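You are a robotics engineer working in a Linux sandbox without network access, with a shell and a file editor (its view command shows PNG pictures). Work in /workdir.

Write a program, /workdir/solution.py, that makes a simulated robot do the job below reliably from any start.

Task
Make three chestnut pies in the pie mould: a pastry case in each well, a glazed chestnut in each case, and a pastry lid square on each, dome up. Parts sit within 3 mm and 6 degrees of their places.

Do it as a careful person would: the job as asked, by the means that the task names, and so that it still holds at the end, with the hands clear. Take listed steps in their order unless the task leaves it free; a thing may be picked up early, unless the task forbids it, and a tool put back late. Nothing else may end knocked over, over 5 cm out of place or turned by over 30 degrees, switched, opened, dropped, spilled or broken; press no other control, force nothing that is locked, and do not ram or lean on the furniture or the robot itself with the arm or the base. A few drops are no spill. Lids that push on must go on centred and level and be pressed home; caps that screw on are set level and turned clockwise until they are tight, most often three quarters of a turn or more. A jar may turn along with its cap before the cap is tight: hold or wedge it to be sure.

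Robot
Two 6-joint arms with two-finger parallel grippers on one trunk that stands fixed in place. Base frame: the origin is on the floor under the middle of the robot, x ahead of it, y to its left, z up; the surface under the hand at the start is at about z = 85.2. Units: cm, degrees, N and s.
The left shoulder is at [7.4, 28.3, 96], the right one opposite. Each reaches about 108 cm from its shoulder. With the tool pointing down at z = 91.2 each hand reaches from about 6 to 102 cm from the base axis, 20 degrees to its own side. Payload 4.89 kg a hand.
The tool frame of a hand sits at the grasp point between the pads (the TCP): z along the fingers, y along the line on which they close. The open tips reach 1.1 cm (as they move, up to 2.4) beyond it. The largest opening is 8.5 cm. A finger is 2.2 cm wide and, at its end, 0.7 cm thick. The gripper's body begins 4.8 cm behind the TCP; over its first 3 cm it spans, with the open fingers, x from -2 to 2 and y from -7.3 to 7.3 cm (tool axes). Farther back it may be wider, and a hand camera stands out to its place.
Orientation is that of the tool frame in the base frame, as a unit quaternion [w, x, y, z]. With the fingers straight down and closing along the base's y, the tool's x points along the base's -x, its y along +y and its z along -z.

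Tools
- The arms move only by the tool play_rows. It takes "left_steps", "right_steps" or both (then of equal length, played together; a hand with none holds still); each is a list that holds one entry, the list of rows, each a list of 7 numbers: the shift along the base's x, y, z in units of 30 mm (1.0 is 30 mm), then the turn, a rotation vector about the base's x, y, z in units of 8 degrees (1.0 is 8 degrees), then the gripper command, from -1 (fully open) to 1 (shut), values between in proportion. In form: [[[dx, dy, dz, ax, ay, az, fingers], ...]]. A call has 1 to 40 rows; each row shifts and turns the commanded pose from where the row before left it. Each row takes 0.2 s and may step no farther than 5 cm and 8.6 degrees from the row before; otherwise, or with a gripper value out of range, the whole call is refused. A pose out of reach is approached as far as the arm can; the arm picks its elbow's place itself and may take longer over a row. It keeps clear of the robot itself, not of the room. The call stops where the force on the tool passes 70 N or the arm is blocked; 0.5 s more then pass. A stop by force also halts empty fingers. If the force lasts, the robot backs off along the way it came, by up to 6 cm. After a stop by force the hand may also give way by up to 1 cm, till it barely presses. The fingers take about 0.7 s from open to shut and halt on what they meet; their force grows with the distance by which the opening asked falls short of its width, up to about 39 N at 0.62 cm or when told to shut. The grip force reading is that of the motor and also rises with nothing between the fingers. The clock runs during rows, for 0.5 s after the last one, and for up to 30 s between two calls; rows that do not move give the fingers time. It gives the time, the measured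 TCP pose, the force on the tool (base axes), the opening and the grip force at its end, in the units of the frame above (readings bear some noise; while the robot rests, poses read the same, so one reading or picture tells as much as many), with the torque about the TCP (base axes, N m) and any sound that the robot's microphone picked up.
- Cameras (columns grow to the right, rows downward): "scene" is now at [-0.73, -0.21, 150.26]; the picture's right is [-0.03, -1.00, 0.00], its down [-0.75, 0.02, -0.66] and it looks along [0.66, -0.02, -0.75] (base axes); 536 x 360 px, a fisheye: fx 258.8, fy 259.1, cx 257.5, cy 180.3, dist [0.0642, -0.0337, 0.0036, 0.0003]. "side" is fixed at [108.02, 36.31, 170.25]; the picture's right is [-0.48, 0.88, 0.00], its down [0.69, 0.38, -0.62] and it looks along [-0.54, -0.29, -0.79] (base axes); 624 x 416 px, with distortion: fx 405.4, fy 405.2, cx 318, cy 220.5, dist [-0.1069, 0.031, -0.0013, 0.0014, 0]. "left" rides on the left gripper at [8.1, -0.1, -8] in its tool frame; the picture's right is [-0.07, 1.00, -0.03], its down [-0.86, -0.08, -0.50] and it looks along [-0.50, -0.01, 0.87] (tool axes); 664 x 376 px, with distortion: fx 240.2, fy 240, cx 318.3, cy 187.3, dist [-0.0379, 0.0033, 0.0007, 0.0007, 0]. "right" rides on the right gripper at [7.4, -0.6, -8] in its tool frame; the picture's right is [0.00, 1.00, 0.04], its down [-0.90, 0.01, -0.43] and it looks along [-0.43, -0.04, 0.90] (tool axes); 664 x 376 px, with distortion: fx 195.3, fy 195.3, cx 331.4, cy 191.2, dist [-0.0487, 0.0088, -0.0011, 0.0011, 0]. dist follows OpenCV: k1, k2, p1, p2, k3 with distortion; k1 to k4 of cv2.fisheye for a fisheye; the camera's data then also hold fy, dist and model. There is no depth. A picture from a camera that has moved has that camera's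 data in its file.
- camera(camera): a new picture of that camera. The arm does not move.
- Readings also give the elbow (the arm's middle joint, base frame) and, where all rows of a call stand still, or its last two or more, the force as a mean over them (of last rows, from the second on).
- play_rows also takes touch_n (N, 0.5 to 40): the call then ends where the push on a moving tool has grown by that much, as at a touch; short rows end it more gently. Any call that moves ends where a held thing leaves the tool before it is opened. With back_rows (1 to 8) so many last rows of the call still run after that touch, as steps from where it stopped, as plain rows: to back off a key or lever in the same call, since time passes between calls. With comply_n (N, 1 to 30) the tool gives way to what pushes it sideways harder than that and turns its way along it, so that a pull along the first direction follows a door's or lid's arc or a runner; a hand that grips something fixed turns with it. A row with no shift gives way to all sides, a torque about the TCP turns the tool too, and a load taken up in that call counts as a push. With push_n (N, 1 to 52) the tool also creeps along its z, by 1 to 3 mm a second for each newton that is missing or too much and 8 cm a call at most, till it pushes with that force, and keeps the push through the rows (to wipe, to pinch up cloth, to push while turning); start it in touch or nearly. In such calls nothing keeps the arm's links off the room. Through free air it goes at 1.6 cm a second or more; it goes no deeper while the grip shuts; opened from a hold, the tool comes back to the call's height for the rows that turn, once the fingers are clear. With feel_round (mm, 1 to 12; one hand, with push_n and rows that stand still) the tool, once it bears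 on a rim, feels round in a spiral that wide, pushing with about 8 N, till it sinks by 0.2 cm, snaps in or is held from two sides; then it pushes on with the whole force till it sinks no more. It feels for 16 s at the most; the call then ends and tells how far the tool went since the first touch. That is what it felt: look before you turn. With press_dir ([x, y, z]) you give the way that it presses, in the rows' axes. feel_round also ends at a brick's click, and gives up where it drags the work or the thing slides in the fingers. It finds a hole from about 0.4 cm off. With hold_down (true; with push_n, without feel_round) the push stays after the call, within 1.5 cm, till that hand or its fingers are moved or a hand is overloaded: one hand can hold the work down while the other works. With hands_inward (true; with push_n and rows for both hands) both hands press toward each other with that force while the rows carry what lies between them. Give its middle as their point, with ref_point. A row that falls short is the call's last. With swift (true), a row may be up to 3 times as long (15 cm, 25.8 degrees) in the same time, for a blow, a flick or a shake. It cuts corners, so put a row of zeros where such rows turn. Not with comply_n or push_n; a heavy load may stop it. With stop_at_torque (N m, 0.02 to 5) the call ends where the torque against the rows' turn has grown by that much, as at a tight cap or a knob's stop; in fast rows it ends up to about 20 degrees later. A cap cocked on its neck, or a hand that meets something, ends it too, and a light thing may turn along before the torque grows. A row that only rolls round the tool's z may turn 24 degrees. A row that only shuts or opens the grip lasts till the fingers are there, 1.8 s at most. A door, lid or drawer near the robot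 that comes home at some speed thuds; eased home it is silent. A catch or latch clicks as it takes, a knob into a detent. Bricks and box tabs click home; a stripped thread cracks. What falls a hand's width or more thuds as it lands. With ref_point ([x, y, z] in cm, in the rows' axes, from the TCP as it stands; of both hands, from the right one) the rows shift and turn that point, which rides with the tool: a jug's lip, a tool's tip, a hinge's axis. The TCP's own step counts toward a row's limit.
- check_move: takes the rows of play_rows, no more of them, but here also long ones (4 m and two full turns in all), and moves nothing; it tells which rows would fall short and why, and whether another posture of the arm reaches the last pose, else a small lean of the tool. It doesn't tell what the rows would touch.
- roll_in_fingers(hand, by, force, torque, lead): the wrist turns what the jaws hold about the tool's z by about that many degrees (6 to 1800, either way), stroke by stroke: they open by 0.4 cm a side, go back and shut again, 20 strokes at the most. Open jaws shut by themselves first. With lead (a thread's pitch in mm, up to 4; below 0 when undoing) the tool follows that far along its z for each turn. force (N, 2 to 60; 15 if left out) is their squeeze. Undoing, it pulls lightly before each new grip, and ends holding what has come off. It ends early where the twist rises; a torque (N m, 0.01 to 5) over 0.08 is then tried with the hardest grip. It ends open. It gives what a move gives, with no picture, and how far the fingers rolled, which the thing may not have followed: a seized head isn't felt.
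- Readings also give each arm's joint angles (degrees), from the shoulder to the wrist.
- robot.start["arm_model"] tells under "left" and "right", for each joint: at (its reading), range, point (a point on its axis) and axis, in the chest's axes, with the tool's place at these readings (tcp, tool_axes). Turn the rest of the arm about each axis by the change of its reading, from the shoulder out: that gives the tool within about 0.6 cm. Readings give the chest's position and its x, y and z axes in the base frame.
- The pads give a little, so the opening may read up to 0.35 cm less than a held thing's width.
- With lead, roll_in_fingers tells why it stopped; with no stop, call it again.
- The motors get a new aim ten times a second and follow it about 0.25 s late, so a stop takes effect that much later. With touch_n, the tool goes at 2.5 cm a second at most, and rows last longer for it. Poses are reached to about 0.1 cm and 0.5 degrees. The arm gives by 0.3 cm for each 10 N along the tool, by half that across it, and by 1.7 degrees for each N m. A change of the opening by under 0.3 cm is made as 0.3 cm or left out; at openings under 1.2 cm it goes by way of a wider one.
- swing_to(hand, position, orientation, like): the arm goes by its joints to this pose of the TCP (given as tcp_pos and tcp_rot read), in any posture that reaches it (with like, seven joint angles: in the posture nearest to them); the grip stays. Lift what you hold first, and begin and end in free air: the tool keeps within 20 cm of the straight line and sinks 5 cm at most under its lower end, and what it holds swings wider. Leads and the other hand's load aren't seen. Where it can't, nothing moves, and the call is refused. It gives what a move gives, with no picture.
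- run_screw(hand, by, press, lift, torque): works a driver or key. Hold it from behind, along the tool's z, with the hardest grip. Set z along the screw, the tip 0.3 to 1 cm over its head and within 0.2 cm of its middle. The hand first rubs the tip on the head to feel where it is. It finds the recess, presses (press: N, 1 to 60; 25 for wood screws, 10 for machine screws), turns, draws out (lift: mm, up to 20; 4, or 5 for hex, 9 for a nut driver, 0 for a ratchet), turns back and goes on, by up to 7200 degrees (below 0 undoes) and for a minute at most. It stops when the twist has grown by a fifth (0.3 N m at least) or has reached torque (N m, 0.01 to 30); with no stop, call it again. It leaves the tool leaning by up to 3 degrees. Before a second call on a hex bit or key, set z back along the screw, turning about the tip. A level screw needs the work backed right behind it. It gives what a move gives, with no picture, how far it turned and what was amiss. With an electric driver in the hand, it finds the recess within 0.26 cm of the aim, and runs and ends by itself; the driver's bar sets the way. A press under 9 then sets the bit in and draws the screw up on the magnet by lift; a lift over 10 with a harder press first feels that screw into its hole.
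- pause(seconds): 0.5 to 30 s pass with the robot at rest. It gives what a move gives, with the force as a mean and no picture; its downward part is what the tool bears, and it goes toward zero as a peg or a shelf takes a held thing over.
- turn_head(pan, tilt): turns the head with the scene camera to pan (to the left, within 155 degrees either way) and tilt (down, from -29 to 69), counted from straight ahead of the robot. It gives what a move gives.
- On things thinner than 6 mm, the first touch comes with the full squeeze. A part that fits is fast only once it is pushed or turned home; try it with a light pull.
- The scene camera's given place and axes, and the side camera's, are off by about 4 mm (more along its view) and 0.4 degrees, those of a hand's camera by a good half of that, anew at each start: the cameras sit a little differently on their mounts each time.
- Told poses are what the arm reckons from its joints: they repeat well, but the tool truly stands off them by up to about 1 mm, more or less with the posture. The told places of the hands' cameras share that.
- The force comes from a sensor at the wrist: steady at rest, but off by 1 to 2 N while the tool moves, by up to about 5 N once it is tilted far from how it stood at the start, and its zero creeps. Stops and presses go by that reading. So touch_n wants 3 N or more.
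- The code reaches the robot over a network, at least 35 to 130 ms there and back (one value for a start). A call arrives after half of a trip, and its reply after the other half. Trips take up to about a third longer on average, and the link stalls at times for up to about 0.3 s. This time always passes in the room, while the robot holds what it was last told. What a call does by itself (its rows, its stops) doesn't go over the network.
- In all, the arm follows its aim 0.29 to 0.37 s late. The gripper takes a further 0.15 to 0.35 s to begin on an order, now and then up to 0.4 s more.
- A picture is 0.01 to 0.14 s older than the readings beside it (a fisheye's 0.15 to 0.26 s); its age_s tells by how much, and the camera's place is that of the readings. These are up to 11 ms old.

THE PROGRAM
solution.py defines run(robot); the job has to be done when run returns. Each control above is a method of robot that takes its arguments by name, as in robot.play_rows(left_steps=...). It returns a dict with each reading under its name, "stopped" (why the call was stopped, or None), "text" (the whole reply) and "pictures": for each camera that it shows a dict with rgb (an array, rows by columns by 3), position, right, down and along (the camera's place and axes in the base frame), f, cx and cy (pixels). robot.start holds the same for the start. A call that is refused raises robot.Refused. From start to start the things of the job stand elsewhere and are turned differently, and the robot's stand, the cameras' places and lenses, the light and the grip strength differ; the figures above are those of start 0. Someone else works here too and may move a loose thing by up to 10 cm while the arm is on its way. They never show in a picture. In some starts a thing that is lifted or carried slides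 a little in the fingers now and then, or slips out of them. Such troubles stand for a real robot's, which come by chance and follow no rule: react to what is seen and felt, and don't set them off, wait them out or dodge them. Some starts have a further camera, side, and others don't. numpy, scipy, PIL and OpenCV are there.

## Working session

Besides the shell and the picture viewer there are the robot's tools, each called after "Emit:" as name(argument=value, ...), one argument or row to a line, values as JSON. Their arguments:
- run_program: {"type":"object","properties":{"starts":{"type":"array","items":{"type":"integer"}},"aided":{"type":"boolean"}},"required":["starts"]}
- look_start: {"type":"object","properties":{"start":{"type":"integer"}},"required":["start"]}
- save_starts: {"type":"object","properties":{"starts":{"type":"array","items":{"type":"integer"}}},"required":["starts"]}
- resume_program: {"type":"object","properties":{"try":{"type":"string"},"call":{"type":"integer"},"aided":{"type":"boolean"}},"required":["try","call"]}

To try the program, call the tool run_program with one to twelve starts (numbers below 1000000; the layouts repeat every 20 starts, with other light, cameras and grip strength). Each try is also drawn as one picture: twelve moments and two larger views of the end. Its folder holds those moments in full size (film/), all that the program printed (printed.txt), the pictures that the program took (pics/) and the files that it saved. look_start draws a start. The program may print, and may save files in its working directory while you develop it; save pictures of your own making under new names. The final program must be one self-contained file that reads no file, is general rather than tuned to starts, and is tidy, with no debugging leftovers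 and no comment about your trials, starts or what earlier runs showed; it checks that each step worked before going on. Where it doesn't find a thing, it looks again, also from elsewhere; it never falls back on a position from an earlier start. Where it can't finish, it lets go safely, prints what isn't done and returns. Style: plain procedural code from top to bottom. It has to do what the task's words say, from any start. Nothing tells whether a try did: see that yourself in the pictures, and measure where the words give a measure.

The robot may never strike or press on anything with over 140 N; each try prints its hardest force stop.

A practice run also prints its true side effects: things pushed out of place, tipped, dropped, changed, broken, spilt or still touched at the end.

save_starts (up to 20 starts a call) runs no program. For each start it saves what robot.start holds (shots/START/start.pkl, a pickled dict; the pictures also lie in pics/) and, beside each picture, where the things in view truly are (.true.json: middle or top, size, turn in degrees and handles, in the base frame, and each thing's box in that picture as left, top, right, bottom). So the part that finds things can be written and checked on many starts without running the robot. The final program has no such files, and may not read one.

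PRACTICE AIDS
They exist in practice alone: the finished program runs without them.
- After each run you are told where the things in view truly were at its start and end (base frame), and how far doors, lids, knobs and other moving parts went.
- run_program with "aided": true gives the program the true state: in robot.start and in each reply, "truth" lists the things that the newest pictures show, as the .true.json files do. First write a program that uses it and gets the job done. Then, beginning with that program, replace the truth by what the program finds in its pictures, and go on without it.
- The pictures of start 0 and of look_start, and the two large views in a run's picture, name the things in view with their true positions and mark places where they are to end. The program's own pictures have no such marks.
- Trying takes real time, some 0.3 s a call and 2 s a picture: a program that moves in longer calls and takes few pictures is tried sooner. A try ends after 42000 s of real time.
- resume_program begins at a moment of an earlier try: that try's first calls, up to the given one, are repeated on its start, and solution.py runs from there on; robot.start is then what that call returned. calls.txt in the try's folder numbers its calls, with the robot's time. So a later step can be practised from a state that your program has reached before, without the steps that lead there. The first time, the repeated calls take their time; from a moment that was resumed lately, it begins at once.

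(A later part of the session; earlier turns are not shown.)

```bash
cd /workdir/dev && sed -n 800,1181p main.py
```

```text
        return False
    close_on(job, 'chestnut', hand)
    move(job, frame(-(apart(chestnut, dish) - 2.2) * outward + (0, 0, .1)) @ job.aim, pace=.5, feel=True)
    let_go(job, 'chestnut')
    return True


def pick(job, kind, way, shot):
    """Look again from just above the part and take it; False if it has to be looked for anew."""
    hand = way.pose @ spin(way.yaw) @ way.hold
    travel(job, above(job, raised(hand, 2.4), 6.6))
    close = snap(job)
    found = fit([shot, close], SHAPES[kind], way.pose, loose_slack(kind))
    if not sure(found) or not sure(fit([close], SHAPES[kind], found.pose, np.zeros(6), [.25])):
        return False
    hand = settled(found.pose) @ spin(way.yaw) @ way.hold
    dish = spot_dish(shot, found.pose, counter(job)) if kind == 'chestnut' else None
    if dish is not None and norm((fingertips(hand, PARTS[kind].wide) - dish[:3, 3])[:, :2], axis=1).max() > 5.8:
        if draw_inward(job, found.pose, dish):
            return False
    close_on(job, kind, hand)
    job.taken_at = job.left_at = hand
    if kind != 'chestnut' and tilt_of(found.pose) < 3 and not over_mould(job, found.pose):
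        job.cleared.append(levelled(found.pose))
    return True


def in_hand(job, kind, way, shot):
    """The tool in the held part's frame, as the shot shows it; as it was planned if the shot is unclear."""
    squeeze = 1 if kind == 'chestnut' else (reading(job, 'finger_gap') + .1) / PARTS[kind].width
    shape = moved(np.diag([1, squeeze, 1, 1]) @ spin(-way.yaw), SHAPES[kind])
    slack = (.4, .1, .25, 0, 0, 4) if kind == 'chestnut' else (.4, .1, .25, 2, 6, 2)
    guess = tool(job) @ inv(way.hold)
    found = max((fit([shot], shape, guess @ frame((x, 0, z)), slack, NARROW)
                 for x in (0, -.5, .5) for z in (0, -.4)), key=quality)
    hide(shot, placed(found.pose, 1.05 * shape[0][0]))
    return inv(found.pose) @ tool(job) if found.outer > .3 and found.inner > .5 else way.hold


def place(job, kind, way):
    """Carry the held part over its well, see how it hangs and set it in; False if it didn't get there."""
    part = PARTS[kind]
    for _ in range(3):
        move(job, above(job, raised(job.aim, 1), part.carry + way.hold[2, 3]), pace=1.5)
        cost, _, yaw = best_put(job, job.hand, kind, way.hold, [way.well])
        if cost >= OUT_OF_REACH or not holding(job):
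            break
        move(job, raised(seat(job, way.well, kind), part.carry - part.seat) @ spin(yaw) @ way.hold, pace=3)
        if not holding(job):
            break
        shot = snap(job)
        hold = in_hand(job, kind, way, shot)
        if not track_mould(job, shot):
            follow_mould(job)
            continue
        if kind == 'chestnut':
            hand = seat(job, way.well, kind, follow=1) @ spin(yaw) @ frame(((hold - way.hold)[0, 3], 0, 0)) @ way.hold
        else:
            hand = seat(job, way.well, kind) @ spin(yaw) @ hold
        gap = reading(job, 'finger_gap')
        hand = job.left_at = raised(hand, max(0, counter(job) + part.floor - fingertips(hand, gap)[:, 2].min()))
        if move(job, raised(hand, .9), pace=.4, feel=True) > .35 or move(job, hand, pace=.12, feel=True) > .35:
            continue
        if kind == 'chestnut':
            release_in_case(job)
        else:
            let_go(job, kind)
        return True
    put_back(job, kind)
    job.slipped = kind
    return False


# ---------------------------------------------------------------- checking and correcting

def colour_at(shot, points):
    return np.median(sample(shot.rgb, project(shot, points)), (0, 1))


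def bring_out_red(shot, case):
    """Count colours from that of this case, and redness in a way that keeps its shaded inside dark."""
    shot.rgb /= colour_at(shot, placed(case, [squares((2.5, .7, CASE_HEIGHT))]))
    shot.maps[RED][:] = shot.rgb @ (5, -5, 0)


def inspect(job, kind, well):
    """Measure from above how the part lies in its well; None unless it lies flat at its seat's height."""
    yaws = sorted((wrap(yaw_of(job.mould) + yaw) for yaw in QUARTERS),
                  key=lambda yaw: abs(yaw - yaw_of(job.aim @ DOWN)) - 2 * abs(wrap(yaw - yaw_of(job.mould), 180)))
    for _ in range(2):
        shot = look(job, raised(seat(job, well), 3), 15, yaws)
        if track_mould(job, shot, but=well):
            break
        follow_mould(job)
    flat, shape = (1, 1, 0, 0, 0, 40), SHAPES.get('seated ' + kind, SHAPES[kind])
    if kind == 'chestnut':
        case = fit([shot], SHAPES['seated case'], job.mould @ job.wells[well]['case'], flat, NARROW)
        if sure(case):
            job.wells[well]['case'] = inv(job.mould) @ case.pose
        bring_out_red(shot, job.mould @ job.wells[well]['case'])
    found = best_fit(shot, kind, shape, seat(job, well, kind), flat)
    if kind == 'chestnut':
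        red, green, _ = colour_at(shot, placed(found.pose, skin(SLICES[2:-2], range(45, 136, 15))))
        return found.pose if red / green + found.outer / 5 > 1.25 else None
    free = fit([shot], shape, found.pose, (1, 1, .5, 8, 8, 20))
    lies_flat = abs(free.pose[2, 3] - found.pose[2, 3]) < .35 and tilt_of(free.pose) < 6.5
    return found.pose if sure(free) and lies_flat else None


def adjust(job, kind, well, pose):
    """Take hold of a pastry that lies a little off and ease it to its place."""
    part, target = PARTS[kind], seat(job, well, kind)
    pose = frame(pose[:3, 3]) @ spin(yaw_of(target) + wrap(yaw_of(pose) - yaw_of(target), 90))
    hand = easiest(job, [pose @ spin(yaw) for yaw in QUARTERS], part.grip + .12, part.shut)
    travel(job, raised(hand, 2.4), part.wide)
    close_on(job, kind, hand)
    goal = target @ inv(pose) @ hand
    move(job, raised(goal, .3), pace=.2, feel=True)
    move(job, goal, pace=.12, feel=True)
    let_go(job, kind)


def nudge(job, well, chestnut, side, push):
    """Push the chestnut's crown in from one side with the back of a finger, the other being outside the case."""
    axes = frame((job.mould @ job.wells[well]['case'])[:3, 3]) @ spin(yaw_of(job.mould) + side)
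    end = np.clip(placed(inv(axes) @ chestnut, CROWN)[0] + CROWN_RADIUS - push, .3, 1.4)
    gap, depth = max(1.4, 2.3 - end), CASE_HEIGHT - .95
    begin = easiest(job, [axes @ frame((2.1 + gap / 2, 0, 0)) @ spin(yaw) for yaw in (90, 270)], depth, gap)
    travel(job, raised(begin, 1.3), gap)
    move(job, begin, pace=.12, feel=True)
    move(job, frame((end - 1.4) * axes[:3, 0]) @ begin, pace=.12, feel=True)
    move(job, raised(begin, 1.5), pace=.5)


def check(job, kind, well, limit=GOOD):
    """See how the part sits, correct it until it is at its place, and enter it as done."""
    pose, further = inspect(job, kind, well), dict.fromkeys(QUARTERS, 0)
    for count in range(9):
        if pose is None or misfit(job, kind, well, pose) < (limit if count < 5 else FAIR):
            break
        if kind == 'chestnut':
            side = round(np.degrees(np.arctan2(*(inv(seat(job, well, kind)) @ pose)[1::-1, 3])) / 90) * 90 % 360
            nudge(job, well, pose, side, offset(job, well, pose, side) + further[side])
            pose = inspect(job, kind, well)
            further[side] += 0 if pose is None else .7 * offset(job, well, pose, side)
        else:
            adjust(job, kind, well, pose)
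            pose = inspect(job, kind, well)
    if pose is not None:
        job.wells[well][kind] = inv(job.mould) @ pose
    return pose is not None


def offset(job, well, chestnut, side):
    return (inv(seat(job, well, 'chestnut') @ spin(side)) @ chestnut)[0, 3]


# ---------------------------------------------------------------- setting fallen parts upright

def strays(job, kind, around, near):
    """The patches of the part's colour near a pose that no part that lies as it should accounts for."""
    shot, found = look(job, around, 32, slant=.33), []
    known = in_mould(job) + [body_of(name, pose) for name, pose in near + loose_parts(job, kind, shot, around)]
    view = hide_surroundings(shot, SHAPES[kind][0][1], known)
    while len(found) < 3 and (middle := spot_stray([view], kind, on_counter(job, around), 13)) is not None:
        found.append(middle)
        view = without(view, [body_of(kind, raised(middle, -1))])
    return found


def survey(job, kind, around, known):
    """Measure from three sides how a part lies, whichever way up; None if there is no such part."""
    shots = [look(job, around, 17, roll=roll, slant=.7) for roll in (0, -100, 100)]
    middle = spot_stray([without(shot, known) for shot in shots], kind, on_counter(job, around), .7 * PARTS[kind].width)
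    if middle is None:
        return None
    centre = frame((0, 0, body_of(kind)[:, 2].max() / 2))
    shape, slack = moved(inv(centre), SHAPES[kind]), (1, 1, 1, 25, 25, 25)
    guesses = [middle @ spin(side) @ frame(turn=(0, tilt, 0)) @ spin(yaw)
               for side, tilt, yaw in product(range(0, 360, 60), range(0, 180, 32), PARTS[kind].yaws[::2])]
    rough = sorted((fit(shots, shape, guess, slack, WIDE[:5]) for guess in guesses), key=quality)
    found = max((fit(shots, shape, f.pose, slack, NARROW) for f in rough[-12:]), key=quality)
    return found.pose @ inv(centre) if found.outer > .45 and max(found.outer, found.inner) > .68 else None


def plan_lift(job, kind, pose, others):
    """The grip on a fallen part that lets the wrist turn it farthest toward upright.

    angle is the fingers' lean against the part, bite how far they reach past its waist.
    """
    part, outlines, options = PARTS[kind], obstacles(job, others), []
    ground = max(counter(job), body_of(kind, pose)[:, 2].min())
    yaws = range(0, 360, 30) if kind == 'chestnut' else QUARTERS
    for yaw, angle, bite in product(yaws, range(-180, 180, 5), (.7, .45, .2, 0, -.3, -.6)):
        take = pose @ spin(yaw) @ frame((0, 0, part.waist), (0, angle, 0)) @ raised(DOWN, tip(part.shut) - bite)
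        firm = bite >= .2 - .9 * abs(np.sin(np.radians(angle))) * (kind != 'chestnut')
        if not firm or tilt_of(take @ DOWN) > 46 or take[2, 0] < -.38:
            continue
        lean = np.clip(angle, -20, 60)
        cost = effort(job.hand, take) + .1 * abs(angle - lean) + .03 * (tilt_of(take @ DOWN) + abs(lean)) - 2 * bite
        cost += 10 * abs(take[2, 1]) + 25 * crowding(take, part.wide, outlines) + 15 * failures_of(job, take)
        cost += 60 * max(0, ground + .05 - fingertips(take, part.shut)[:, 2].min())
        options.append(Record(cost=cost, take=take, yaw=yaw, lean=lean, tilt=lean - angle, bite=bite))
    return min(options, key=lambda option: option.cost)


def rolling(kind, lift, place):
    """Tool poses that set the part down and roll it over its edge, turning it between the pads."""
    part, hands = PARTS[kind], []
    tilts = np.linspace(lift.tilt, np.clip(lift.tilt, -25, 25), 1 + int(abs(lift.tilt) / 15))
    body = body_of(kind, spin(-lift.yaw)) - (0, 0, part.waist)
    heights = np.array([-placed(frame(turn=(0, tilt, 0)), body)[:, 2].min() for tilt in tilts])
    run = np.cumsum(heights * np.radians(np.diff(tilts, prepend=tilts[0])))
    press = np.linspace(.2, .5, len(tilts)) * (abs(lift.tilt) > 60)
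    for x, z in zip(run - .6 * run[-1], heights - press):
        hand = place @ frame((x, 0, z), (0, lift.lean, 0)) @ raised(DOWN, tip(part.shut) - lift.bite)
        hands.append(raised(hand, max(0, place[2, 3] + .15 - fingertips(hand, part.shut)[:, 2].min())))
    return hands


def set_upright(job, kind, pose, others):
    """Lift a fallen part and lay it right side up on a place from which a pastry was taken."""
    lift, bodies = plan_lift(job, kind, pose, others), np.vstack([*others, body_of('mould', job.mould)])
    cost, hands = OUT_OF_REACH, None
    for place, yaw in product(job.cleared, range(0, 360, 15)):
        way = rolling(kind, lift, place @ spin(yaw))
        room = min(norm((bodies - at[:3, 3])[:, :2], axis=1).min() for at in (place, way[0] @ frame((0, 0, -6))))
        price = effort(job.hand, way[0]) + effort(job.hand, raised(way[-1], 4)) + max(0, 8 - room) + apart(place, pose) / 30
        if price + lift.cost < cost:
            cost, hands = price + lift.cost, way
    if hands is None:
        raise RuntimeError(f'a fallen {kind} is out of reach')
    travel(job, above(job, lift.take @ frame((0, 0, -5))), PARTS[kind].wide)
    close_on(job, kind, lift.take)
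    job.taken_at = lift.take
    move(job, above(job, lift.take, 11), pace=1)
    move(job, above(job, hands[0], 10.5), pace=2.5)
    if holding(job):
        job.taken_at = job.left_at = hands[0]
        move(job, raised(hands[0], 1), pace=.5, feel=True)
        for hand in hands:
            move(job, hand, pace=.3, feel=True)
        let_go(job, kind)
    job.taken_at = None


def rescue(job, kind, suspect, others):
    """Set the part at this place upright; False if there is none, or only a chestnut that lies well."""
    pose = survey(job, kind, suspect, others + in_mould(job))
    # An upright chestnut fits as well squarely upside down, but it can't come to rest so.
    if pose is None or (kind == 'chestnut' and not 15 < tilt_of(pose) < 168):
        return False
    job.left_at = pose
    set_upright(job, kind, pose, others)
    if kind == 'lid' and over_mould(job, pose):
        for well in open_wells(job, kind):
            check(job, 'chestnut', well, FAIR)
    return True


# ---------------------------------------------------------------- the job

def spot_at(job, kind, pose, likeness):
    """A place to look for a part, at the height at which one would lie there."""
    height = min(PARTS[kind].seat + .8, 3.3) if over_mould(job, pose) else .5
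    return Record(pose=raised(on_counter(job, pose), height), likeness=likeness)


def sightings(job, kind):
    """Lists of places at which a loose part may lie: one for each overview, and the mould itself."""
    for count, shot in enumerate(overviews(job)):
        found = spot_parts(shot, kind, frame((58, 10, counter(job) + .5)), 58, (2, 2, 0, 0, 0, 40))
        spots = [spot_at(job, kind, f.pose, f.inner if kind == 'case' else f.outer - .2)
                 for f in found if f.outer > .33 and not over_mould(job, f.pose)]
        yield [spot for spot in spots if spot.likeness > .2 or count > 0]
        if count == 0:
            yield [spot_at(job, kind, seat(job, well), 1) for well in range(3)]


def go_to_spot(job, kind, spots):
    """Take the likeliest of the spots off the list and get the hand ready that suits it best."""
    best = max(spot.likeness for spot in spots)
    _, index, hand = min((plan(job, hand, kind, spot.pose, open_wells(job, kind)).cost + 5 * (hand != job.hand)
                          + 5 * (hand not in job.counters), index, hand)
                         for index, spot in enumerate(spots) if spot.likeness > best - .15 for hand in SIDE)
    use(job, hand)
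    if hand not in job.counters:
        calibrate(job)
    job.mould[2, 3] = counter(job)
    return spots.pop(index)


def bring(job, kind, spots):
    """Take a close look at one of the spots; set a fallen part there upright, or bring one to a well."""
    spot, wells = go_to_spot(job, kind, spots), open_wells(job, kind)
    shot = look(job, spot.pose, 21)
    near, ways = loose_parts(job, kind, shot, spot.pose), []
    for name, pose in near:
        if name == kind:
            under = [well for well in wells if apart(pose, seat(job, well)) < 2]
            ways.append(plan(job, job.hand, kind, pose, under or wells, neighbours(near, pose)))
    way = min(ways, key=lambda way: way.cost + .3 * apart(way.pose, spot.pose) - 100 * over_mould(job, way.pose),
              default=None)
    spots[:] = [other for other in spots if all(apart(other.pose, seen.pose) > 2.5 for seen in ways)]
    spots += [spot_at(job, kind, seen.pose, 1) for seen in ways if seen is not way]
    if way is None or job.slipped == kind:
        # From above, a chestnut looks much the same whichever way up it lies.
        suspects = [way.pose] if way and kind == 'chestnut' else strays(job, kind, spot.pose, near)
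        if any(rescue(job, kind, suspect, neighbours(near, suspect)) for suspect in suspects):
            return
    if way:
        deliver(job, kind, way, shot)


def deliver(job, kind, way, shot):
    """Get the part to its place. One that goes missing on the way may have fallen into any well."""
    job.left_at = way.pose
    done = apart(way.pose, seat(job, way.well)) < .9 and check(job, kind, way.well)
    if not done and way.cost < OUT_OF_REACH and pick(job, kind, way, shot):
        wells = [way.well] if place(job, kind, way) else open_wells(job, kind)
        done = any(check(job, kind, well) for well in wells)
        job.slipped = job.slipped if done else kind
    if done:
        job.left_at = None


def next_step(job, kind, spots, search):
    """Find what is needed and work on one spot; True if there is nowhere left to look."""
    if not job.mould_seen:
        find_mould(job)
    if job.mould_seen and not spots:
        spots += next(filter(None, search), [])
    if not job.mould_seen or not spots:
        return True
    bring(job, kind, spots)
    return False


def fill(job, kind, spots):
    """Give each well that is ready for it a part of this kind, looking at these spots first."""
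    search, steps = sightings(job, kind), 0
    while open_wells(job, kind) and steps < 30:
        wanted, job.left_at = len(open_wells(job, kind)), None
        if attempt(job, next_step, kind, spots, search):
            return
        if job.taken_at is not None:
            job.slipped = kind
            attempt(job, put_back, kind)
        if job.left_at is not None:
            spots.append(spot_at(job, kind, job.left_at, 1 + (job.slipped == kind)))
        steps += 1
        if len(open_wells(job, kind)) < wanted:
            search, steps = sightings(job, kind), 0


def review(job, kind):
    """Check the parts of this kind once more; gives the spots of those that no longer sit right."""
    spots = []
    for well, content in enumerate(job.wells):
        if content.pop(kind, None) is not None and not attempt(job, check, kind, well, FAIR):
            spots.append(spot_at(job, kind, seat(job, well), 2))
    return spots


def run(robot):
    job = Record(robot=robot, readings=dict(robot.start), hand=None, parked=True, gap=OPEN, aim=None,
                 taken_at=None, left_at=None, slipped=None, failed_grips=[], cleared=[],
                 mounts={hand: np.eye(4) for hand in SIDE}, counters={},
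                 mould=frame((60, 10, COUNTER_GUESS)), mould_seen=False, wells=[{}, {}, {}])
    job.mould_search = overviews(job)
    use(job, 'right')
    attempt(job, use, 'left')
    for kind in PARTS:
        fill(job, kind, [])
        fill(job, kind, review(job, kind))
    attempt(job, park)
    for well, content in enumerate(job.wells):
        for kind in PARTS:
            if kind not in content:
                print(f'not done: no {kind} at its place in well {well + 1}')
            elif misfit(job, kind, well, job.mould @ content[kind]) > TOLERANCE:
                print(f'not done: the {kind} in well {well + 1} is off its place')
```

```bash
cd /workdir/dev && cat mk.sh mkf.sh mkres.sh dbg.py faults.py ed.py; ls; df -h /workdir | tail -1
```

```text
cd /workdir; cat dev/main.py dev/dbg.py > solution.py; python -c "import ast;ast.parse(open('solution.py').read())"
cd /workdir; (cat dev/main.py dev/dbg.py dev/faults.py; echo "FAULTS = dict($1)") > solution.py; python -c "import ast;ast.parse(open('solution.py').read())"
cd /workdir; (cat dev/main.py dev/dbg.py dev/res.py $2; echo "RESUME = $1") > solution.py; python -c "import ast;ast.parse(open('solution.py').read())"


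# ---- development wrappers
import os, pickle, functools, traceback
np.set_printoptions(precision=2, suppress=True, linewidth=170)
_D = Record(n=0, shots=[], job=None, log=open('log.txt', 'w'), ev=[], goal=None)
def _fmt(v):
    if isinstance(v, np.ndarray) and v.shape == (4, 4):
        T = v if v[2, 2] > 0 else v @ DOWN
        return '<%.2f %.2f %.2f y%.1f t%.1f>' % (*v[:3, 3], yaw_of(T), tilt_of(T))
    if isinstance(v, Record):
        if hasattr(v, 'outer'): return '%s o%.2f i%.2f s%.2f' % (_fmt(v.pose), v.outer, v.inner, v.seen)
        if hasattr(v, 'bite'): return 'lift(c%.0f %s q%d lean%d tilt%d bite%.1f)' % (v.cost, _fmt(v.take), v.yaw, v.lean, v.tilt, v.bite)
        if hasattr(v, 'cost'): return 'way(%s c%.0f %s q%d lean%.0f w%d)' % (v.hand, v.cost, _fmt(v.pose), v.yaw, tilt_of(v.hold @ DOWN), v.well)
        if hasattr(v, 'likeness'): return '(%.0f %.0f %.2f)' % (*v.pose[:2, 3], v.likeness)
        return ''
    if isinstance(v, np.ndarray) and v.ndim == 2: return 'B'
    if isinstance(v, list): return '[' + ', '.join(_fmt(x) for x in v if not isinstance(x, tuple)) + ']'
    if isinstance(v, tuple): return ''
    if isinstance(v, float): return '%.2f' % v
    return str(v)
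def _log(*a): _print('%.0f' % _D.job.readings['clock'], *a, file=_D.log, flush=True)
_print = print
def print(*a):
    _log('PRINT', *a); _D.ev.append('[%s]' % ' '.join(map(str, a)).replace('trouble: ', '').replace('the ', '')[:24])
_BIG = 'bring pick place nudge adjust draw_inward put_back calibrate follow_mould find_mould review survey set_upright'.split()
def _wrap(name):
    if name not in globals(): return
    f = globals()[name]
    def g(*a, **k):
        if name in _BIG: _log(name.upper(), *[_fmt(x) for x in a])
        if name in _BIG and name not in ('pick', 'place'): _D.ev.append({'bring': a[1][:2] if name == 'bring' else '', 'review': '/', 'nudge': 'N', 'adjust': 'A', 'follow_mould': 'F', 'draw_inward': 'D', 'calibrate': 'C', 'find_mould': 'M'}.get(name, {'put_back': '', 'survey': 'S', 'set_upright': 'U'}.get(name, name)))
        r = f(*a, **k); j = _D.job
        if name in ('spot_parts', 'spot_mould', 'spot_dish', 'pick', 'place', 'check'):
            if not (name == 'spot_parts' and not r): _log('  ', name, a[1] if name == 'spot_parts' else '', '->', _fmt(r if name != 'spot_parts' else [x for x in r if quality(x) > .9]))
            if name in ('pick', 'place', 'check') and not r and _D.ev[-1] != 'D': _D.ev.append('!' + name)
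        if name == 'in_hand': _log('   in_hand', _fmt(a[2].hold @ inv(r)), _fmt(_D.best)[-18:], reading(j, 'finger_gap'), reading(j, 'finger_force'))
        if name == 'plan_lift': _log('   plan_lift', _fmt(r)); _D.ev.append('(c%.0f l%d r%d)' % (r.cost, r.lean, r.tilt))
        if name == 'spot_stray': _log('   stray', _fmt(r))
        if name == 'survey':
            at = a[2] if r is None else r @ frame((0, 0, body_of(a[1])[:, 2].max() / 2))
            T = [t for s in _D.shots[-3:] for t in s['truth'] or [] if t['name'].endswith(a[1])]; t = min(T, key=lambda t: norm(t['centre'] - at[:3, 3]), default=None)
            text = '(%s%s)' % ('none' if r is None else 't%.0f' % tilt_of(r), '' if t is None else ' true t%d d%.1f' % (t['tilt'], norm(t['centre'] - at[:3, 3])))
            _log('   survey', at[:3, 3], text); _D.ev.append(text); _D.shots[-1]['survey'] = a[1:]
        if name == 'track_mould': _log('   track', r, _fmt(_D.last))
        if name == 'calibrate': _log('   calibrated', _fmt(j.mould), j.mounts[j.hand][:3, 3])
        if name == 'inspect': _log('   inspect', a[1:], _fmt(inv(seat(j, a[2])) @ r) if r is not None else None, _fmt(_D.last)[-37:], 'TRUE', _true(a[1], seat(j, a[2], a[1]), [_D.shots[-1]]))
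        if name == 'move': _D.goal = a[1]
        if name == 'grip': _log('   grip %.2f' % a[1], reading(j, 'finger_gap'), reading(j, 'finger_force'), reading(j, 'ft_force'), _fmt(tool(j)), 'err', (tool(j) - _D.goal)[:3, 3])
        if name == 'play' and r:
            _log('   STOP', r[:70], reading(j, 'ft_force'), _fmt(tool(j)), reading(j, 'finger_gap'), reading(j, 'finger_force'))
            if abs(np.array(a[1])).max() and _D.ev[-2:] != ['C', 'F']: _D.ev.append('slip' if 'left the tool' in r else 'touch')
        if name == 'fit':
            _D.last = r
            if _D.best is None or quality(r) > quality(_D.best): _D.best = r
        return r
    globals()[name] = g
def _true(kind, at, shots):
    for s in shots[::-1]:
        T = s['truth'] or []; M = [t for t in T if t['name'] == 'pie mould']
        P = [t for t in T if t['name'].endswith(kind) and norm(np.array(t['centre'][:2]) - at[:2, 3]) < 2.5]
        if M and P:
            yaw = M[0]['yaw'] + np.clip(wrap(yaw_of(at) - M[0]['yaw'], 180), -.5, .5); yaw = yaw_of(at) + wrap(yaw - yaw_of(at), 180)
            d = placed(inv(frame(M[0]['centre'], (0, 0, yaw))), P[0]['centre']); d[0] = wrap(d[0], 8.2); d[2] -= {'case': .75, 'chestnut': .75, 'lid': 3.1}[kind]
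            return np.r_[d, wrap(P[0]['yaw'] - yaw, 90), P[0]['tilt']]
for _n in _BIG + 'plan_lift spot_stray spot_parts spot_mould spot_dish check in_hand track_mould inspect grip play fit move'.split(): _wrap(_n)
_use, _run = use, run
def use(job, hand): _D.job = job; _use(job, hand)
def run(robot):
    d = '/workdir/data/' + os.path.basename(os.getcwd()); os.makedirs(d, exist_ok=True)
    def camera(camera):
        r = robot.camera(camera=camera); p = r['pictures'][camera]; j = _D.job; _D.best = None
        cv2.imwrite('%s/%03d.png' % (d, len(_D.shots)), p['rgb'][..., ::-1])
        tag = [f.name for f in traceback.extract_stack() if f.name not in ('g', 'camera', 'snap', 'look', '<listcomp>', '<genexpr>')][-1]
        _log('  pic', len(_D.shots), tag)
        _D.shots.append(dict(tag=tag, hand=camera, pic={k: v for k, v in p.items() if k != 'rgb'}, truth=r.get('truth'), tool=tool(j), gap=reading(j, 'finger_gap'), mount=j.mounts.get(camera), mould=j.mould.copy(), wells=[dict(w) for w in j.wells], clock=j.readings['clock'], state=dict(mounts=dict(j.mounts), counters=dict(j.counters), cleared=list(j.cleared))))
        pickle.dump(_D.shots, open(d + '/shots.pkl', 'wb'))
        return r
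    _run(Record(start=robot.start, Refused=robot.Refused, play_rows=robot.play_rows, pause=robot.pause, camera=camera))
    _print(' '.join(filter(None, _D.ev)).replace(' (', '(').replace('touch', 'T').replace(' !place', '')[:1000]); j = _D.job; camera('scene'); out = []; ok = True
    for k in PARTS:
        for w in range(3):
            t = _true(k, seat(j, w), _D.shots)
            out.append('--' if t is None else '%.2f' % norm(t[:3]) + ('/y%.0f' % t[3] if abs(t[3]) > 3 else '') + ('/t%d' % t[4] if t[4] else ''))
            ok &= t is not None and norm(t[:3]) < .3 and t[4] < 6 and (k == 'chestnut' or abs(t[3]) < 6)
        out.append('|')
    _print('OK' if ok else 'BAD', *out, len(_D.shots), 'pics')


# ---- fault injection
_F = Record(rng=np.random.default_rng(int(os.getcwd().split('start')[-1]) + int(os.path.basename(os.getcwd())[:3])), left=None, kind=None, row=None)
_move3, _place3 = move, place
def place(job, kind, way):
    _F.left = dict(FAULTS) if _F.left is None else _F.left
    _F.kind = kind if _F.left.get(kind, 0) and _F.rng.random() < .6 else None
    return _place3(job, kind, way)
def move(job, goal, pace=4, feel=False):
    if pace == 3 and _F.kind:
        kind, _F.kind, r = _F.kind, None, _F.rng; _F.left[kind] -= 1
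        a, b = split(job.aim), split(goal); d = max(1, norm((a - b)[:2])); gap = job.gap
        if r.random() < FAULTS.get('tilted', .4) and d > 14:
            at = raised(join(b + (a - b) * r.uniform(10, d - 3) / d), 3) @ frame(turn=(0, r.uniform(45, 70), 0))
            at = min((frame(at[:3, 3]) @ spin(y) @ frame(-at[:3, 3]) @ at for y in range(0, 360, 30)), key=lambda p: effort(job.hand, p))
            _move3(job, raised(job.aim, 3)); _move3(job, at); grip(job, 8); _move3(job, levelled(at @ DOWN) @ DOWN); _D.ev.append('DROP')
        else:
            u = max(0, 1 - r.uniform(0, 9) / d); v = max(0, u - 9 / d); _move3(job, join(a + (b - a) * v))
            step = (b - a)[:3] * (u - v) / 4; rows = [[*map(float, step / 3), 0, 0, 0, 1 - 2 * (gap + 1.2 * (k > 0)) / OPEN] for k in range(4)]
            job.readings.update(job.robot.play_rows(**{job.hand + '_steps': [rows]})); job.aim = tool(job); grip(job, gap + 1.2); _D.ev.append('drop')
        job.left_at = job.aim; job.gap = gap; _log('FAULT', _fmt(job.aim))
    return _move3(job, goal, pace, feel)
class Ed:
    def __init__(s,p='/workdir/dev/main.py'): s.p=p; s.t=open(p).read()
    def rep(s,a,b):
        assert s.t.count(a)==1,(s.t.count(a),a); s.t=s.t.replace(a,b)
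    def fn(s,name,text):
        import re
        a=s.t.index('\ndef %s('%name)+1; m=re.search(r'\n\n\n',s.t[a:]); b=a+m.start()+1 if m else len(s.t)
        s.t=s.t[:a]+text.strip('\n')+'\n'+s.t[b:] if text else s.t[:a]+s.t[b+2:]
    def save(s): open(s.p,'w').write(s.t)
aid.py
base.py
cam.py
col.py
dbg.py
ds.py
e1.py
e10.py
e11.py
e2.py
e3.py
e4.py
e40.py
e5.py
e6.py
e7.py
e8.py
e9.py
ed.py
ev.py
ev2.py
faults.py
main.py
main_v1.py
main_v2.py
main_v3.py
mk.sh
mkf.sh
mkres.sh
old
opt.py
reach.py
res.py
shape.json
shape_0.0.json
shape_0.7.json
shape_0.85.json
shape_1.0.json
shape_2.0.json
shape_3.0.json
shape_old.json
shp.py
t1.py
t10.py
t11.py
t12.py
t13.py
t14.py
t15.py
t16.py
t17.py
t18.py
t19.py
t2.py
t20.py
t21.py
t22.py
t23.py
t24.py
t25.py
t26.py
t27.py
t28.py
t29.py
t3.py
t30.py
t31.py
t32.py
t33.py
t34.py
t35.py
t36.py
t37.py
t38.py
t39.py
t4.py
t40.py
t41.py
t42.py
t5.py
t6.py
t7.py
t8.py
t9.py
vis.py
/dev/vda        252G  5.1G   77G   7% /
```

```bash
cd /workdir/dev && sh mkf.sh "case=2,chestnut=2,lid=2" && tail -3 ../solution.py
```

```text
        job.left_at = job.aim; job.gap = gap; _log('FAULT', _fmt(job.aim))
    return _move3(job, goal, pace, feel)
FAULTS = dict(case=2,chestnut=2,lid=2)
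```

Emit:
run_program(
  starts=[418,415,416],
  aided=true,
)

```text
start 418: the program ran to its end; ended at 1283 s after 704 calls; force stops 0; side effects: none; picture: runs/033_start418/film.png
truly, at the start (base frame, cm): pie mould middle [59.6, 30.1, 85.2], turned -101.0 degrees; pastry case middle [54.8, 53.7, 86.1], turned -26.0 degrees; glazed chestnut middle [43.9, 18.8, 85.6], turned 149.0 degrees; pastry lid middle [42.3, 4.0, 85.6], turned 25.0 degrees; pastry case middle [46.1, 40.7, 85.5], turned -2.0 degrees; glazed chestnut middle [43.1, 25.6, 85.6], turned -136.0 degrees; pastry lid middle [35.1, 59.1, 85.6], turned -132.0 degrees; pastry case middle [50.4, 3.9, 86.1], turned 102.0 degrees; glazed chestnut middle [39.9, 20.3, 85.6], turned -121.0 degrees; pastry lid middle [60.8, 2.4, 85.6], turned 166.0 degrees; green board middle [50.4, 3.9, 84.4], turned 79.0 degrees; blue board middle [44.1, 55.5, 84.4], turned 86.0 degrees; shallow chestnut dish middle [41.8, 22.1, 84.9], turned 69.0 degrees; kitchen scale middle [58.1, 72.3, 85.2], turned 140.0 degrees; scale tare button middle [56.7, 77.8, 85.8], slid to -0.0 (shut 0.0, open 0.2); scale power button middle [64.7, 72.3, 85.8], slid to -0.0 (shut 0.0, open 0.2)
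truly, at the end (base frame, cm): pie mould middle [59.6, 30.1, 85.2], turned -101.0 degrees; pastry case middle [59.7, 30.1, 85.9], turned -102.0 degrees; glazed chestnut middle [61.3, 38.3, 85.9], turned 79.0 degrees; pastry lid middle [57.9, 22.0, 88.3], turned 78.0 degrees; pastry case middle [57.9, 22.0, 85.9], turned -12.0 degrees; glazed chestnut middle [59.6, 30.0, 85.9], turned -101.0 degrees; pastry lid middle [59.5, 30.2, 88.3], turned 169.0 degrees; pastry case middle [61.3, 38.2, 85.9], turned 79.0 degrees; glazed chestnut middle [58.0, 22.1, 85.9], turned 79.0 degrees; pastry lid middle [61.3, 38.2, 88.3], turned 168.0 degrees; blue board middle [44.1, 55.5, 84.4], turned 86.0 degrees; kitchen scale middle [58.1, 72.3, 85.2], turned 140.0 degrees; scale tare button middle [56.7, 77.8, 85.8], slid to -0.0 (shut 0.0, open 0.2); scale power button middle [64.7, 72.3, 85.8], slid to -0.0 (shut 0.0, open 0.2)
truly, parts that move: scale tare button slides from 0 (shut) to 2 (open) mm: -0 at the start, -0 to -0 on the way, -0 at the end; scale power button slides from 0 (shut) to 2 (open) mm: -0 at the start, -0 to -0 on the way, -0 at the end
M ca C F DROP !check !check !check ca S(t75 true t76 d0.1) U(c1 l60 r0) ca !pick ca S(none true t0 d14.6) drop !check !check !check ca S(t76 true t76 d0.1) U(c2 l60 r0) ca ca ca / ch drop !check !check !check ch S(t147 true t146 d0.0) U(c9 l60 r-65) ch S(t2 true t0 d0.1) N ch S(t176 true t0 d0.4) D ch S(t2 true t0 d0.0) DROP !check !check ch S(t99 true t101 d0.1) U(c5 l60 r-20) ch S(t178 true t0 d0.4) N ch S(t178 true t0 d0.4) D ch S(t177 true t0 d0.4) N N / li DROP !check !check !check li S(none true t15 d2.3) li drop !check !check !check li S(none true t15 d2.4) li S(none true t15 d2.4) li li li li li li li /
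OK 0.12 0.11 0.12 | 0.19 0.11 0.07 | 0.11 0.14 0.11 | 166 pics

start 415: the program ran to its end; ended at 1228 s after 669 calls; force stops 0; side effects: mp nut1 on the floor; picture: runs/033_start415/film.png
truly, at the start (base frame, cm): pie mould middle [65.6, -13.9, 86.9], turned 46.0 degrees; pastry case middle [55.4, 15.7, 87.2], turned -119.0 degrees; glazed chestnut middle [50.4, -1.6, 87.3], turned 97.0 degrees; pastry lid middle [79.5, 0.1, 87.3], turned 137.0 degrees; pastry case middle [79.1, 26.5, 87.2], turned -121.0 degrees; glazed chestnut middle [47.7, 3.1, 87.3], turned 155.0 degrees; pastry lid middle [46.7, -25.3, 87.3], turned -81.0 degrees; pastry case middle [38.7, -21.6, 87.8], turned 33.0 degrees; glazed chestnut middle [46.1, -2.7, 87.3], turned 104.0 degrees; pastry lid middle [52.7, -31.5, 87.3], turned -112.0 degrees; green board middle [46.3, -26.8, 86.1], turned 47.0 degrees; shallow chestnut dish middle [48.5, 1.1, 86.6], turned 67.0 degrees; blue board middle [74.4, 6.0, 86.1], turned 57.0 degrees
truly, at the end (base frame, cm): pie mould middle [65.6, -13.9, 86.9], turned 46.0 degrees; pastry case middle [71.5, -8.0, 87.6], turned -44.0 degrees; glazed chestnut middle [55.8, 50.0, 2.2], turned -92.0 degrees; pastry lid middle [79.5, 0.1, 87.3], turned 137.0 degrees; pastry case middle [60.0, -19.7, 87.6], turned -134.0 degrees; glazed chestnut middle [71.3, -7.9, 87.6], turned -124.0 degrees; pastry lid middle [71.4, -8.0, 90.0], turned -134.0 degrees; pastry case middle [65.7, -13.9, 87.6], turned 46.0 degrees; glazed chestnut middle [60.0, -19.8, 87.6], turned 54.0 degrees; pastry lid middle [59.9, -19.7, 90.0], turned -134.0 degrees; green board middle [46.3, -26.8, 86.1], turned 47.0 degrees
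truly, parts that move: scale power button slides from 0 (shut) to 2 (open) mm: -0 at the start, -0 to -0 on the way, -0 at the end; scale tare button slides from 0 (shut) to 2 (open) mm: -0 at the start, -0 to -0 on the way, -0 at the end
M ca C F DROP !check !check !check ca S(t76 true t76 d0.2) U(c4 l-20 r40) ca drop !check !check !check ca ca S(none true t0 d13.6) ca / ch N ch D T !pick ch drop !check !check ch S(t145 true t146 d0.1) U(c12 l-20 r120) ch S(t146 true t146 d0.1) U(c13 l-20 r115) T ch S(t146 true t146 d0.1) U(c13 l-20 r115) ch S(t146 true t146 d0.2) U(c12 l-20 r120) T T ch S(t35 true t146 d0.4) U(c1 l35 r0) ch S(t146 true t146 d0.1) U(c12 l-20 r95) T ch ch S(t177 true t0 d0.5) D ch S(t1 true t0 d0.1) N N ch C F ch ch ch ch ch / ch ch ch ch ch li li / [not done: no chestnut at] [not done: no lid at its ]
BAD 0.17 0.11 0.16 | 0.17/y11 -- 0.16/y9 | 0.07 -- 0.07 | 149 pics

start 416: the program ran to its end; ended at 1048 s after 611 calls; force stops 0; side effects: none; picture: runs/033_start416/film.png
truly, at the start (base frame, cm): pie mould middle [66.9, -1.1, 87.0], turned -123.0 degrees; pastry case middle [74.6, 41.3, 87.3], turned 164.0 degrees; glazed chestnut middle [53.5, 9.3, 87.4], turned -128.0 degrees; pastry lid middle [40.0, -3.4, 87.4], turned -140.0 degrees; pastry case middle [65.5, 34.4, 87.9], turned -116.0 degrees; glazed chestnut middle [46.4, 15.2, 87.4], turned -35.0 degrees; pastry lid middle [44.3, -12.0, 87.4], turned 114.0 degrees; pastry case middle [51.6, -20.4, 87.9], turned 54.0 degrees; glazed chestnut middle [48.7, 8.9, 87.4], turned 150.0 degrees; pastry lid middle [70.5, 22.5, 87.4], turned 24.0 degrees; green board middle [45.2, -11.5, 86.2], turned 41.0 degrees; shallow chestnut dish middle [49.3, 11.5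, 86.7], turned 78.0 degrees; blue board middle [68.0, 29.8, 86.2], turned 32.0 degrees; small pan support middle [90.1, -5.2, 88.5], turned 35.0 degrees
truly, at the end (base frame, cm): pie mould middle [66.9, -1.1, 87.0], turned -123.0 degrees; pastry case middle [62.6, -7.9, 87.7], turned 147.0 degrees; glazed chestnut middle [67.0, -1.1, 87.7], turned -114.0 degrees; pastry lid middle [71.4, 5.9, 90.1], turned -122.0 degrees; pastry case middle [67.1, -1.0, 87.7], turned -123.0 degrees; glazed chestnut middle [62.5, -7.9, 87.7], turned -110.0 degrees; pastry lid middle [67.0, -1.0, 90.1], turned -123.0 degrees; pastry case middle [71.4, 5.9, 87.7], turned 57.0 degrees; glazed chestnut middle [71.4, 5.8, 87.7], turned 67.0 degrees; pastry lid middle [62.5, -7.9, 90.1], turned -33.0 degrees
truly, parts that move: scale power button slides from 0 (shut) to 2 (open) mm: -0 at the start, -0 to -0 on the way, -0 at the end; scale tare button slides from 0 (shut) to 2 (open) mm: -0 at the start, -0 to -0 on the way, -0 at the end
M ca C F ca drop !check !check ca ca drop !check ca S(t76 true t76 d0.2) U(c1 l60 r0) ca / ch D ch N N N N ch DROP !check !check ch S(t147 true t146 d0.1) U(c10 l60 r-75) ch S(t3 true t0 d0.2) drop !check !check ch ch S(t2 true t0 d0.1) D ch S(t1 true t0 d0.1) N N N ch S(t2 true t0 d0.1) N N N / li li DROP !check !check li drop !check !check li li /
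OK 0.17 0.23 0.13 | 0.11/y13 0.11/y9 0.08/y10 | 0.10 0.14 0.12 | 120 pics
```

```bash
cd /workdir && grep -n "FAULT" runs/033_start415/log.txt; awk '/FAULT/{n++} n>=3' runs/033_start415/log.txt | grep -v "pic \|spot_parts\|stray" | cut -c1-220 | head -120
```

```text
27:74 FAULT <57.38 -0.09 97.72 y53.9 t0.0>
83:171 FAULT <59.63 -18.31 94.70 y-35.9 t0.2>
242:437 FAULT <58.60 -17.55 93.45 y-16.7 t0.3>
437 FAULT <58.60 -17.55 93.45 y-16.7 t0.3>
441    grip 2.65 2.65 0.1 [0.0, -0.7, 0.4] <59.87 -19.76 93.52 y-44.7 t0.3> err [0.02 0.01 0.02]
441 PUT_BACK  chestnut
442    grip 2.65 2.65 0.0 [-0.3, -0.6, 0.4] <59.87 -19.76 93.52 y-44.7 t0.3> err [0.02 0.01 0.02]
442    place  -> False
445    track True <65.63 -13.96 85.71 y-134.5 t0.0> o0.96 i0.88 s1.00
445    inspect ('chestnut', 1) None  86.48 y170.0 t0.0> o0.16 i0.16 s1.00 TRUE None
445    check  -> False
447    track True <65.63 -13.99 85.78 y-134.5 t0.0> o0.89 i0.89 s1.00
447    inspect ('chestnut', 2) None 86.48 y-176.6 t0.0> o0.10 i0.10 s1.00 TRUE None
447    check  -> False
447 BRING  chestnut [(53 -46 0.29), (46 -3 1.00), (59 -18 2.00)]
448 SURVEY  chestnut <53.54 -16.65 86.78 y121.4 t0.0> [B, B, B, B, B, B]
464    survey [ 53.68 -16.79  86.51] (t145 true t146 d0.1)
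464 SET_UPRIGHT  chestnut <53.46 -16.23 87.36 y-0.1 t35.3> [B, B]
464    plan_lift lift(c12 <53.83 -16.73 88.42 y-61.8 t6.9> q60 lean-20 tilt120 bite0.7)
474    grip 3.60 3.65 0.1 [0.4, -0.8, -0.1] <54.33 -16.93 94.13 y-61.7 t6.8> err [-0.06 -0.01 -0.05]
483    grip 2.65 2.89 6.5 [0.7, -1.3, -0.7] <53.79 -16.72 88.45 y-61.7 t6.8> err [-0.04  0.01  0.03]
507    grip 3.60 3.65 0.0 [-0.7, -0.4, 0.4] <56.75 -10.59 88.51 y-29.0 t19.8> err [-0.01 -0.   -0.02]
509 BRING  chestnut [(53 -46 0.29), (46 -3 1.00), (59 -12 2.00)]
513 SURVEY  chestnut <57.92 -10.81 85.99 y20.6 t0.0> [B, B, B, B]
528    survey [ 57.99 -10.89  86.5 ] (t146 true t146 d0.1)
528 SET_UPRIGHT  chestnut <57.60 -10.47 87.36 y22.6 t34.0> []
528    plan_lift lift(c13 <58.33 -10.90 88.62 y-39.6 t12.7> q60 lean-20 tilt115 bite0.5)
538    grip 3.60 3.65 0.0 [0.2, -1.3, -0.3] <59.37 -11.17 94.22 y-39.4 t12.6> err [-0.02 -0.01  0.04]
546    grip 2.65 2.89 6.3 [0.9, -0.4, 0.3] <58.42 -10.90 88.62 y-39.4 t12.6> err [ 0.09 -0.   -0.  ]
560    STOP stopped in row 2 (left hand): the force on the tool changed by as much [-1.4, -1.7, 2.8] <58.26 -11.39 88.76 y-29.1 t20.0> 2.83 5.6
569    grip 3.60 3.65 0.1 [-1.1, 0.0, 0.2] <56.77 -10.62 88.58 y-28.4 t20.0> err [ 0.04 -0.05  0.05]
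571 BRING  chestnut [(53 -46 0.29), (46 -3 1.00), (58 -12 2.00)]
574 SURVEY  chestnut <58.20 -10.86 86.03 y10.4 t0.0> [B, B, B, B]
589    survey [ 58.29 -10.98  86.48] (t146 true t146 d0.1)
589 SET_UPRIGHT  chestnut <58.00 -10.49 87.34 y10.6 t33.7> []
589    plan_lift lift(c13 <58.61 -11.07 88.61 y-51.5 t12.8> q60 lean-20 tilt115 bite0.5)
600    grip 3.60 3.65 0.1 [0.7, -1.1, -0.5] <59.51 -11.64 94.15 y-51.4 t12.9> err [-0.09 -0.07 -0.03]
608    grip 2.65 2.83 6.3 [0.8, -0.8, -0.3] <58.57 -11.08 88.55 y-51.4 t12.9> err [-0.04 -0.01 -0.06]
632    grip 3.60 3.65 0.0 [-0.6, -0.8, 0.8] <56.71 -10.60 88.56 y-29.1 t20.0> err [-0.02 -0.03  0.03]
633 BRING  chestnut [(53 -46 0.29), (46 -3 1.00), (58 -12 2.00)]
637 SURVEY  chestnut <58.17 -10.88 86.03 y10.5 t0.0> [B, B, B, B]
652    survey [ 58.26 -11.01  86.5 ] (t146 true t146 d0.2)
652 SET_UPRIGHT  chestnut <57.93 -10.54 87.36 y11.3 t34.0> []
652    plan_lift lift(c12 <58.38 -10.98 88.41 y-49.8 t7.0> q60 lean-20 tilt120 bite0.7)
662    grip 3.60 3.65 0.0 [0.2, -1.5, 0.1] <58.99 -11.20 94.15 y-49.6 t6.9> err [ 0.05  0.01 -0.03]
670    grip 2.65 2.89 7.2 [0.5, -1.1, 1.0] <58.42 -11.00 88.41 y-49.6 t6.9> err [ 0.04 -0.02  0.  ]
681    STOP stopped in row 21 (left hand): the force on the tool changed by as muc [-0.4, -0.6, 1.0] <58.69 -11.63 89.80 y-29.0 t19.7> 2.89 6.3
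683    STOP stopped in row 4 (left hand): the force on the tool changed by as much [-1.1, -0.1, 0.9] <58.66 -11.62 89.70 y-29.1 t19.9> 2.89 6.9
695    grip 3.60 3.59 0.0 [-0.7, -0.4, 1.3] <56.76 -10.55 88.48 y-28.8 t20.0> err [-0.    0.04 -0.05]
697 BRING  chestnut [(53 -46 0.29), (46 -3 1.00), (59 -12 2.00)]
700 SURVEY  chestnut <57.72 -10.82 85.94 y32.1 t0.0> [B, B, B, B]
715    survey [ 57.62 -10.79  86.82] (t35 true t146 d0.4)
715 SET_UPRIGHT  chestnut <58.11 -11.12 85.97 y34.3 t34.6> []
715    plan_lift lift(c1 <57.81 -10.76 88.35 y-27.1 t4.4> q300 lean35 tilt0 bite0.7)
724    grip 3.60 3.65 0.1 [-0.3, -0.7, 0.3] <57.98 -10.49 94.17 y-26.8 t4.5> err [-0.06 -0.04 -0.01]
733    grip 2.65 2.83 5.4 [-0.2, -1.0, -0.2] <57.84 -10.80 88.34 y-26.8 t4.5> err [ 0.03 -0.04 -0.01]
749    grip 3.60 3.56 0.0 [1.3, -0.7, -0.2] <56.41 15.34 88.48 y-14.5 t35.0> err [ 0.03 -0.01  0.01]
751 BRING  chestnut [(53 -46 0.29), (46 -3 1.00), (56 15 2.00)]
754 SURVEY  chestnut <54.90 16.10 85.98 y45.9 t0.0> [B, B, B, B]
770    survey [54.99 16.04 86.51] (t146 true t146 d0.1)
770 SET_UPRIGHT  chestnut <54.46 16.28 87.37 y46.1 t33.7> []
770    plan_lift lift(c12 <56.05 15.97 88.59 y-17.3 t32.2> q60 lean-20 tilt95 bite0.2)
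780    grip 3.60 3.65 0.0 [1.6, -0.6, -1.4] <58.71 15.62 94.19 y-17.4 t32.2> err [ 0.01 -0.06  0.01]
789    grip 2.65 2.89 5.7 [2.5, -0.7, -1.2] <56.04 15.94 88.57 y-17.4 t32.2> err [-0.01 -0.03 -0.02]
802    STOP stopped in row 6 (left hand): the force on the tool changed by as much [-2.3, -0.8, 2.0] <54.23 15.94 89.15 y-15.0 t19.8> 2.83 5.8
811    grip 3.60 3.65 0.0 [-1.3, -0.9, 1.1] <52.77 16.35 88.52 y-15.1 t20.2> err [ 0.01 -0.01  0.03]
813 BRING  chestnut [(53 -46 0.29), (46 -3 1.00), (54 16 2.00)]
818 BRING  chestnut [(53 -46 0.29), (46 -3 1.00)]
821 SURVEY  chestnut <46.11 -2.81 86.18 y103.5 t0.0> [B, B, B, B]
836    survey [46.12 -2.83 86.8 ] (t177 true t0 d0.5)
836 PICK  chestnut way(left c1 <46.11 -2.81 86.18 y103.5 t0.0> q270 lean0 w1) 
842    spot_dish  -> <48.41 0.96 85.68 y0.0 t0.0>
842 DRAW_INWARD  <46.11 -2.82 86.18 y103.4 t0.0> <48.41 0.96 85.68 y0.0 t0.0>
845    grip 3.60 3.65 0.1 [-0.3, -0.8, 0.0] <46.15 -2.84 92.21 y13.7 t0.1> err [ 0.04 -0.03 -0.07]
856    grip 2.65 2.83 6.5 [-0.8, -0.7, 0.3] <46.34 -2.43 89.31 y-121.2 t0.2> err [-0.03 -0.03  0.  ]
860    grip 3.60 3.59 0.0 [-0.5, -0.7, 0.4] <47.48 -0.55 89.41 y-121.2 t0.2> err [-0.04 -0.05  0.  ]
862    pick  -> False
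862 BRING  chestnut [(53 -46 0.29), (46 -3 2.00)]
867 SURVEY  chestnut <47.10 -0.77 86.25 y103.2 t0.0> [B, B, B, B]
882    survey [47.13 -0.81 87.22] (t1 true t0 d0.1)
882 PICK  chestnut way(left c1 <47.10 -0.77 86.25 y103.2 t0.0> q270 lean0 w2) 
889    spot_dish  -> <48.42 1.02 85.68 y0.0 t0.0>
892    grip 3.60 3.59 0.1 [0.0, -0.3, 0.4] <47.10 -0.80 92.31 y13.2 t0.1> err [-0.   -0.03  0.03]
898    grip 2.65 2.97 15.6 [-1.1, -1.0, 0.2] <47.10 -0.80 89.26 y13.2 t0.1> err [-0.01  0.01  0.01]
898    pick  -> True
898 PLACE  chestnut way(left c1 <47.10 -0.77 86.25 y103.2 t0.0> q270 lean0 w2)
903    in_hand <-0.06 -0.04 0.11 y0.0 t0.0>  o0.98 i0.98 s0.61 2.97 15.4
903    track True <65.61 -14.00 85.78 y-134.5 t0.0> o0.74 i0.85 s0.76
911    grip 3.10 3.13 0.0 [-1.1, -0.4, 0.0] <59.91 -19.81 90.83 y-44.4 t0.2> err [ 0.03 -0.01  0.  ]
915    grip 2.70 2.81 0.0 [-0.6, -0.8, 0.3] <59.91 -19.81 90.84 y-44.4 t0.2> err [ 0.03 -0.01  0.01]
917    grip 2.70 2.81 0.0 [-0.5, -0.9, 0.1] <59.91 -19.81 90.84 y-44.4 t0.2> err [ 0.03 -0.01  0.01]
917    place  -> True
920    track True <65.60 -13.99 85.78 y-134.5 t0.0> o0.90 i0.89 s1.00
920    inspect ('chestnut', 2) <0.42 0.30 0.80 y178.5 t0.0>  86.48 y167.5 t0.0> o0.84 i0.84 s1.00 TRUE [ 0.43  0.34 -0.05  7.46  0.  ]
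920 NUDGE  2 <59.78 -20.36 86.48 y44.1 t0.0> 0 0.45
934    track True <65.62 -13.99 85.74 y-134.4 t0.0> o0.90 i0.88 s1.00
934    inspect ('chestnut', 2) <-0.03 0.21 0.80 y-177.6 t0.0>  86.48 y169.7 t0.0> o0.83 i0.83 s1.00 TRUE [-0.07  0.27 -0.05  7.44  0.  ]
934 NUDGE  2 <60.06 -19.96 86.48 y48.0 t0.0> 90 0.22
953    track True <65.63 -13.99 85.76 y-134.5 t0.0> o0.91 i0.89 s1.00
953    inspect ('chestnut', 2) <-0.01 0.06 0.80 y-177.3 t0.0>  86.48 y169.4 t0.0> o0.86 i0.86 s1.00 TRUE [-0.07  0.14 -0.05  8.48  0.  ]
953    check  -> True
953 BRING  chestnut [(53 -46 0.29)]
962 CALIBRATE 
962 FOLLOW_MOULD 
967    spot_mould  -> <65.98 -14.19 85.54 y-134.7 t0.0> o0.84 i0.92 s1.00
989    STOP stopped in row 15 (right hand): the force on the tool changed by as mu [0.5, 0.1, 0.3] <71.35 -8.17 89.66 y45.4 t0.1> 6.83 0.3
989    calibrated <65.66 -14.00 85.73 y-134.6 t0.0> [ 0.23 -0.18 -0.26]
1001 BRING  chestnut [(53 -47 0.25)]
1006 BRING  chestnut [(71 -8 1.00), (66 -14 1.00), (60 -20 1.00)]
1013 BRING  chestnut [(71 -8 1.00), (60 -20 1.00)]
1018 BRING  chestnut [(71 -8 1.00)]
1052 BRING  chestnut [(39 35 0.17)]
1067 REVIEW  chestnut
1070    track True <65.61 -13.96 85.73 y-134.6 t0.0> o0.97 i0.85 s1.00
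1070    inspect ('chestnut', 0) <-0.08 -0.01 0.80 y7.8 t0.0> 86.53 y-132.4 t0.0> o0.74 i0.74 s1.00 TRUE [-0.07 -0.14 -0.05 10.5   0.  ]
1070    check  -> True
1072    track True <65.68 -14.00 85.75 y-134.5 t0.0> o0.88 i0.88 s1.00
1072    inspect ('chestnut', 2) <0.08 0.02 0.80 y173.2 t0.0>  86.53 y175.8 t0.0> o0.78 i0.78 s1.00 TRUE [-0.07  0.14 -0.05  8.5   0.  ]
1072    check  -> True
1078 BRING  chestnut [(53 -46 0.26)]
1084 BRING  chestnut [(71 -8 1.00), (66 -14 1.00), (60 -20 1.00)]
1090 BRING  chestnut [(71 -8 1.00), (60 -20 1.00)]
1095 BRING  chestnut [(71 -8 1.00)]
```

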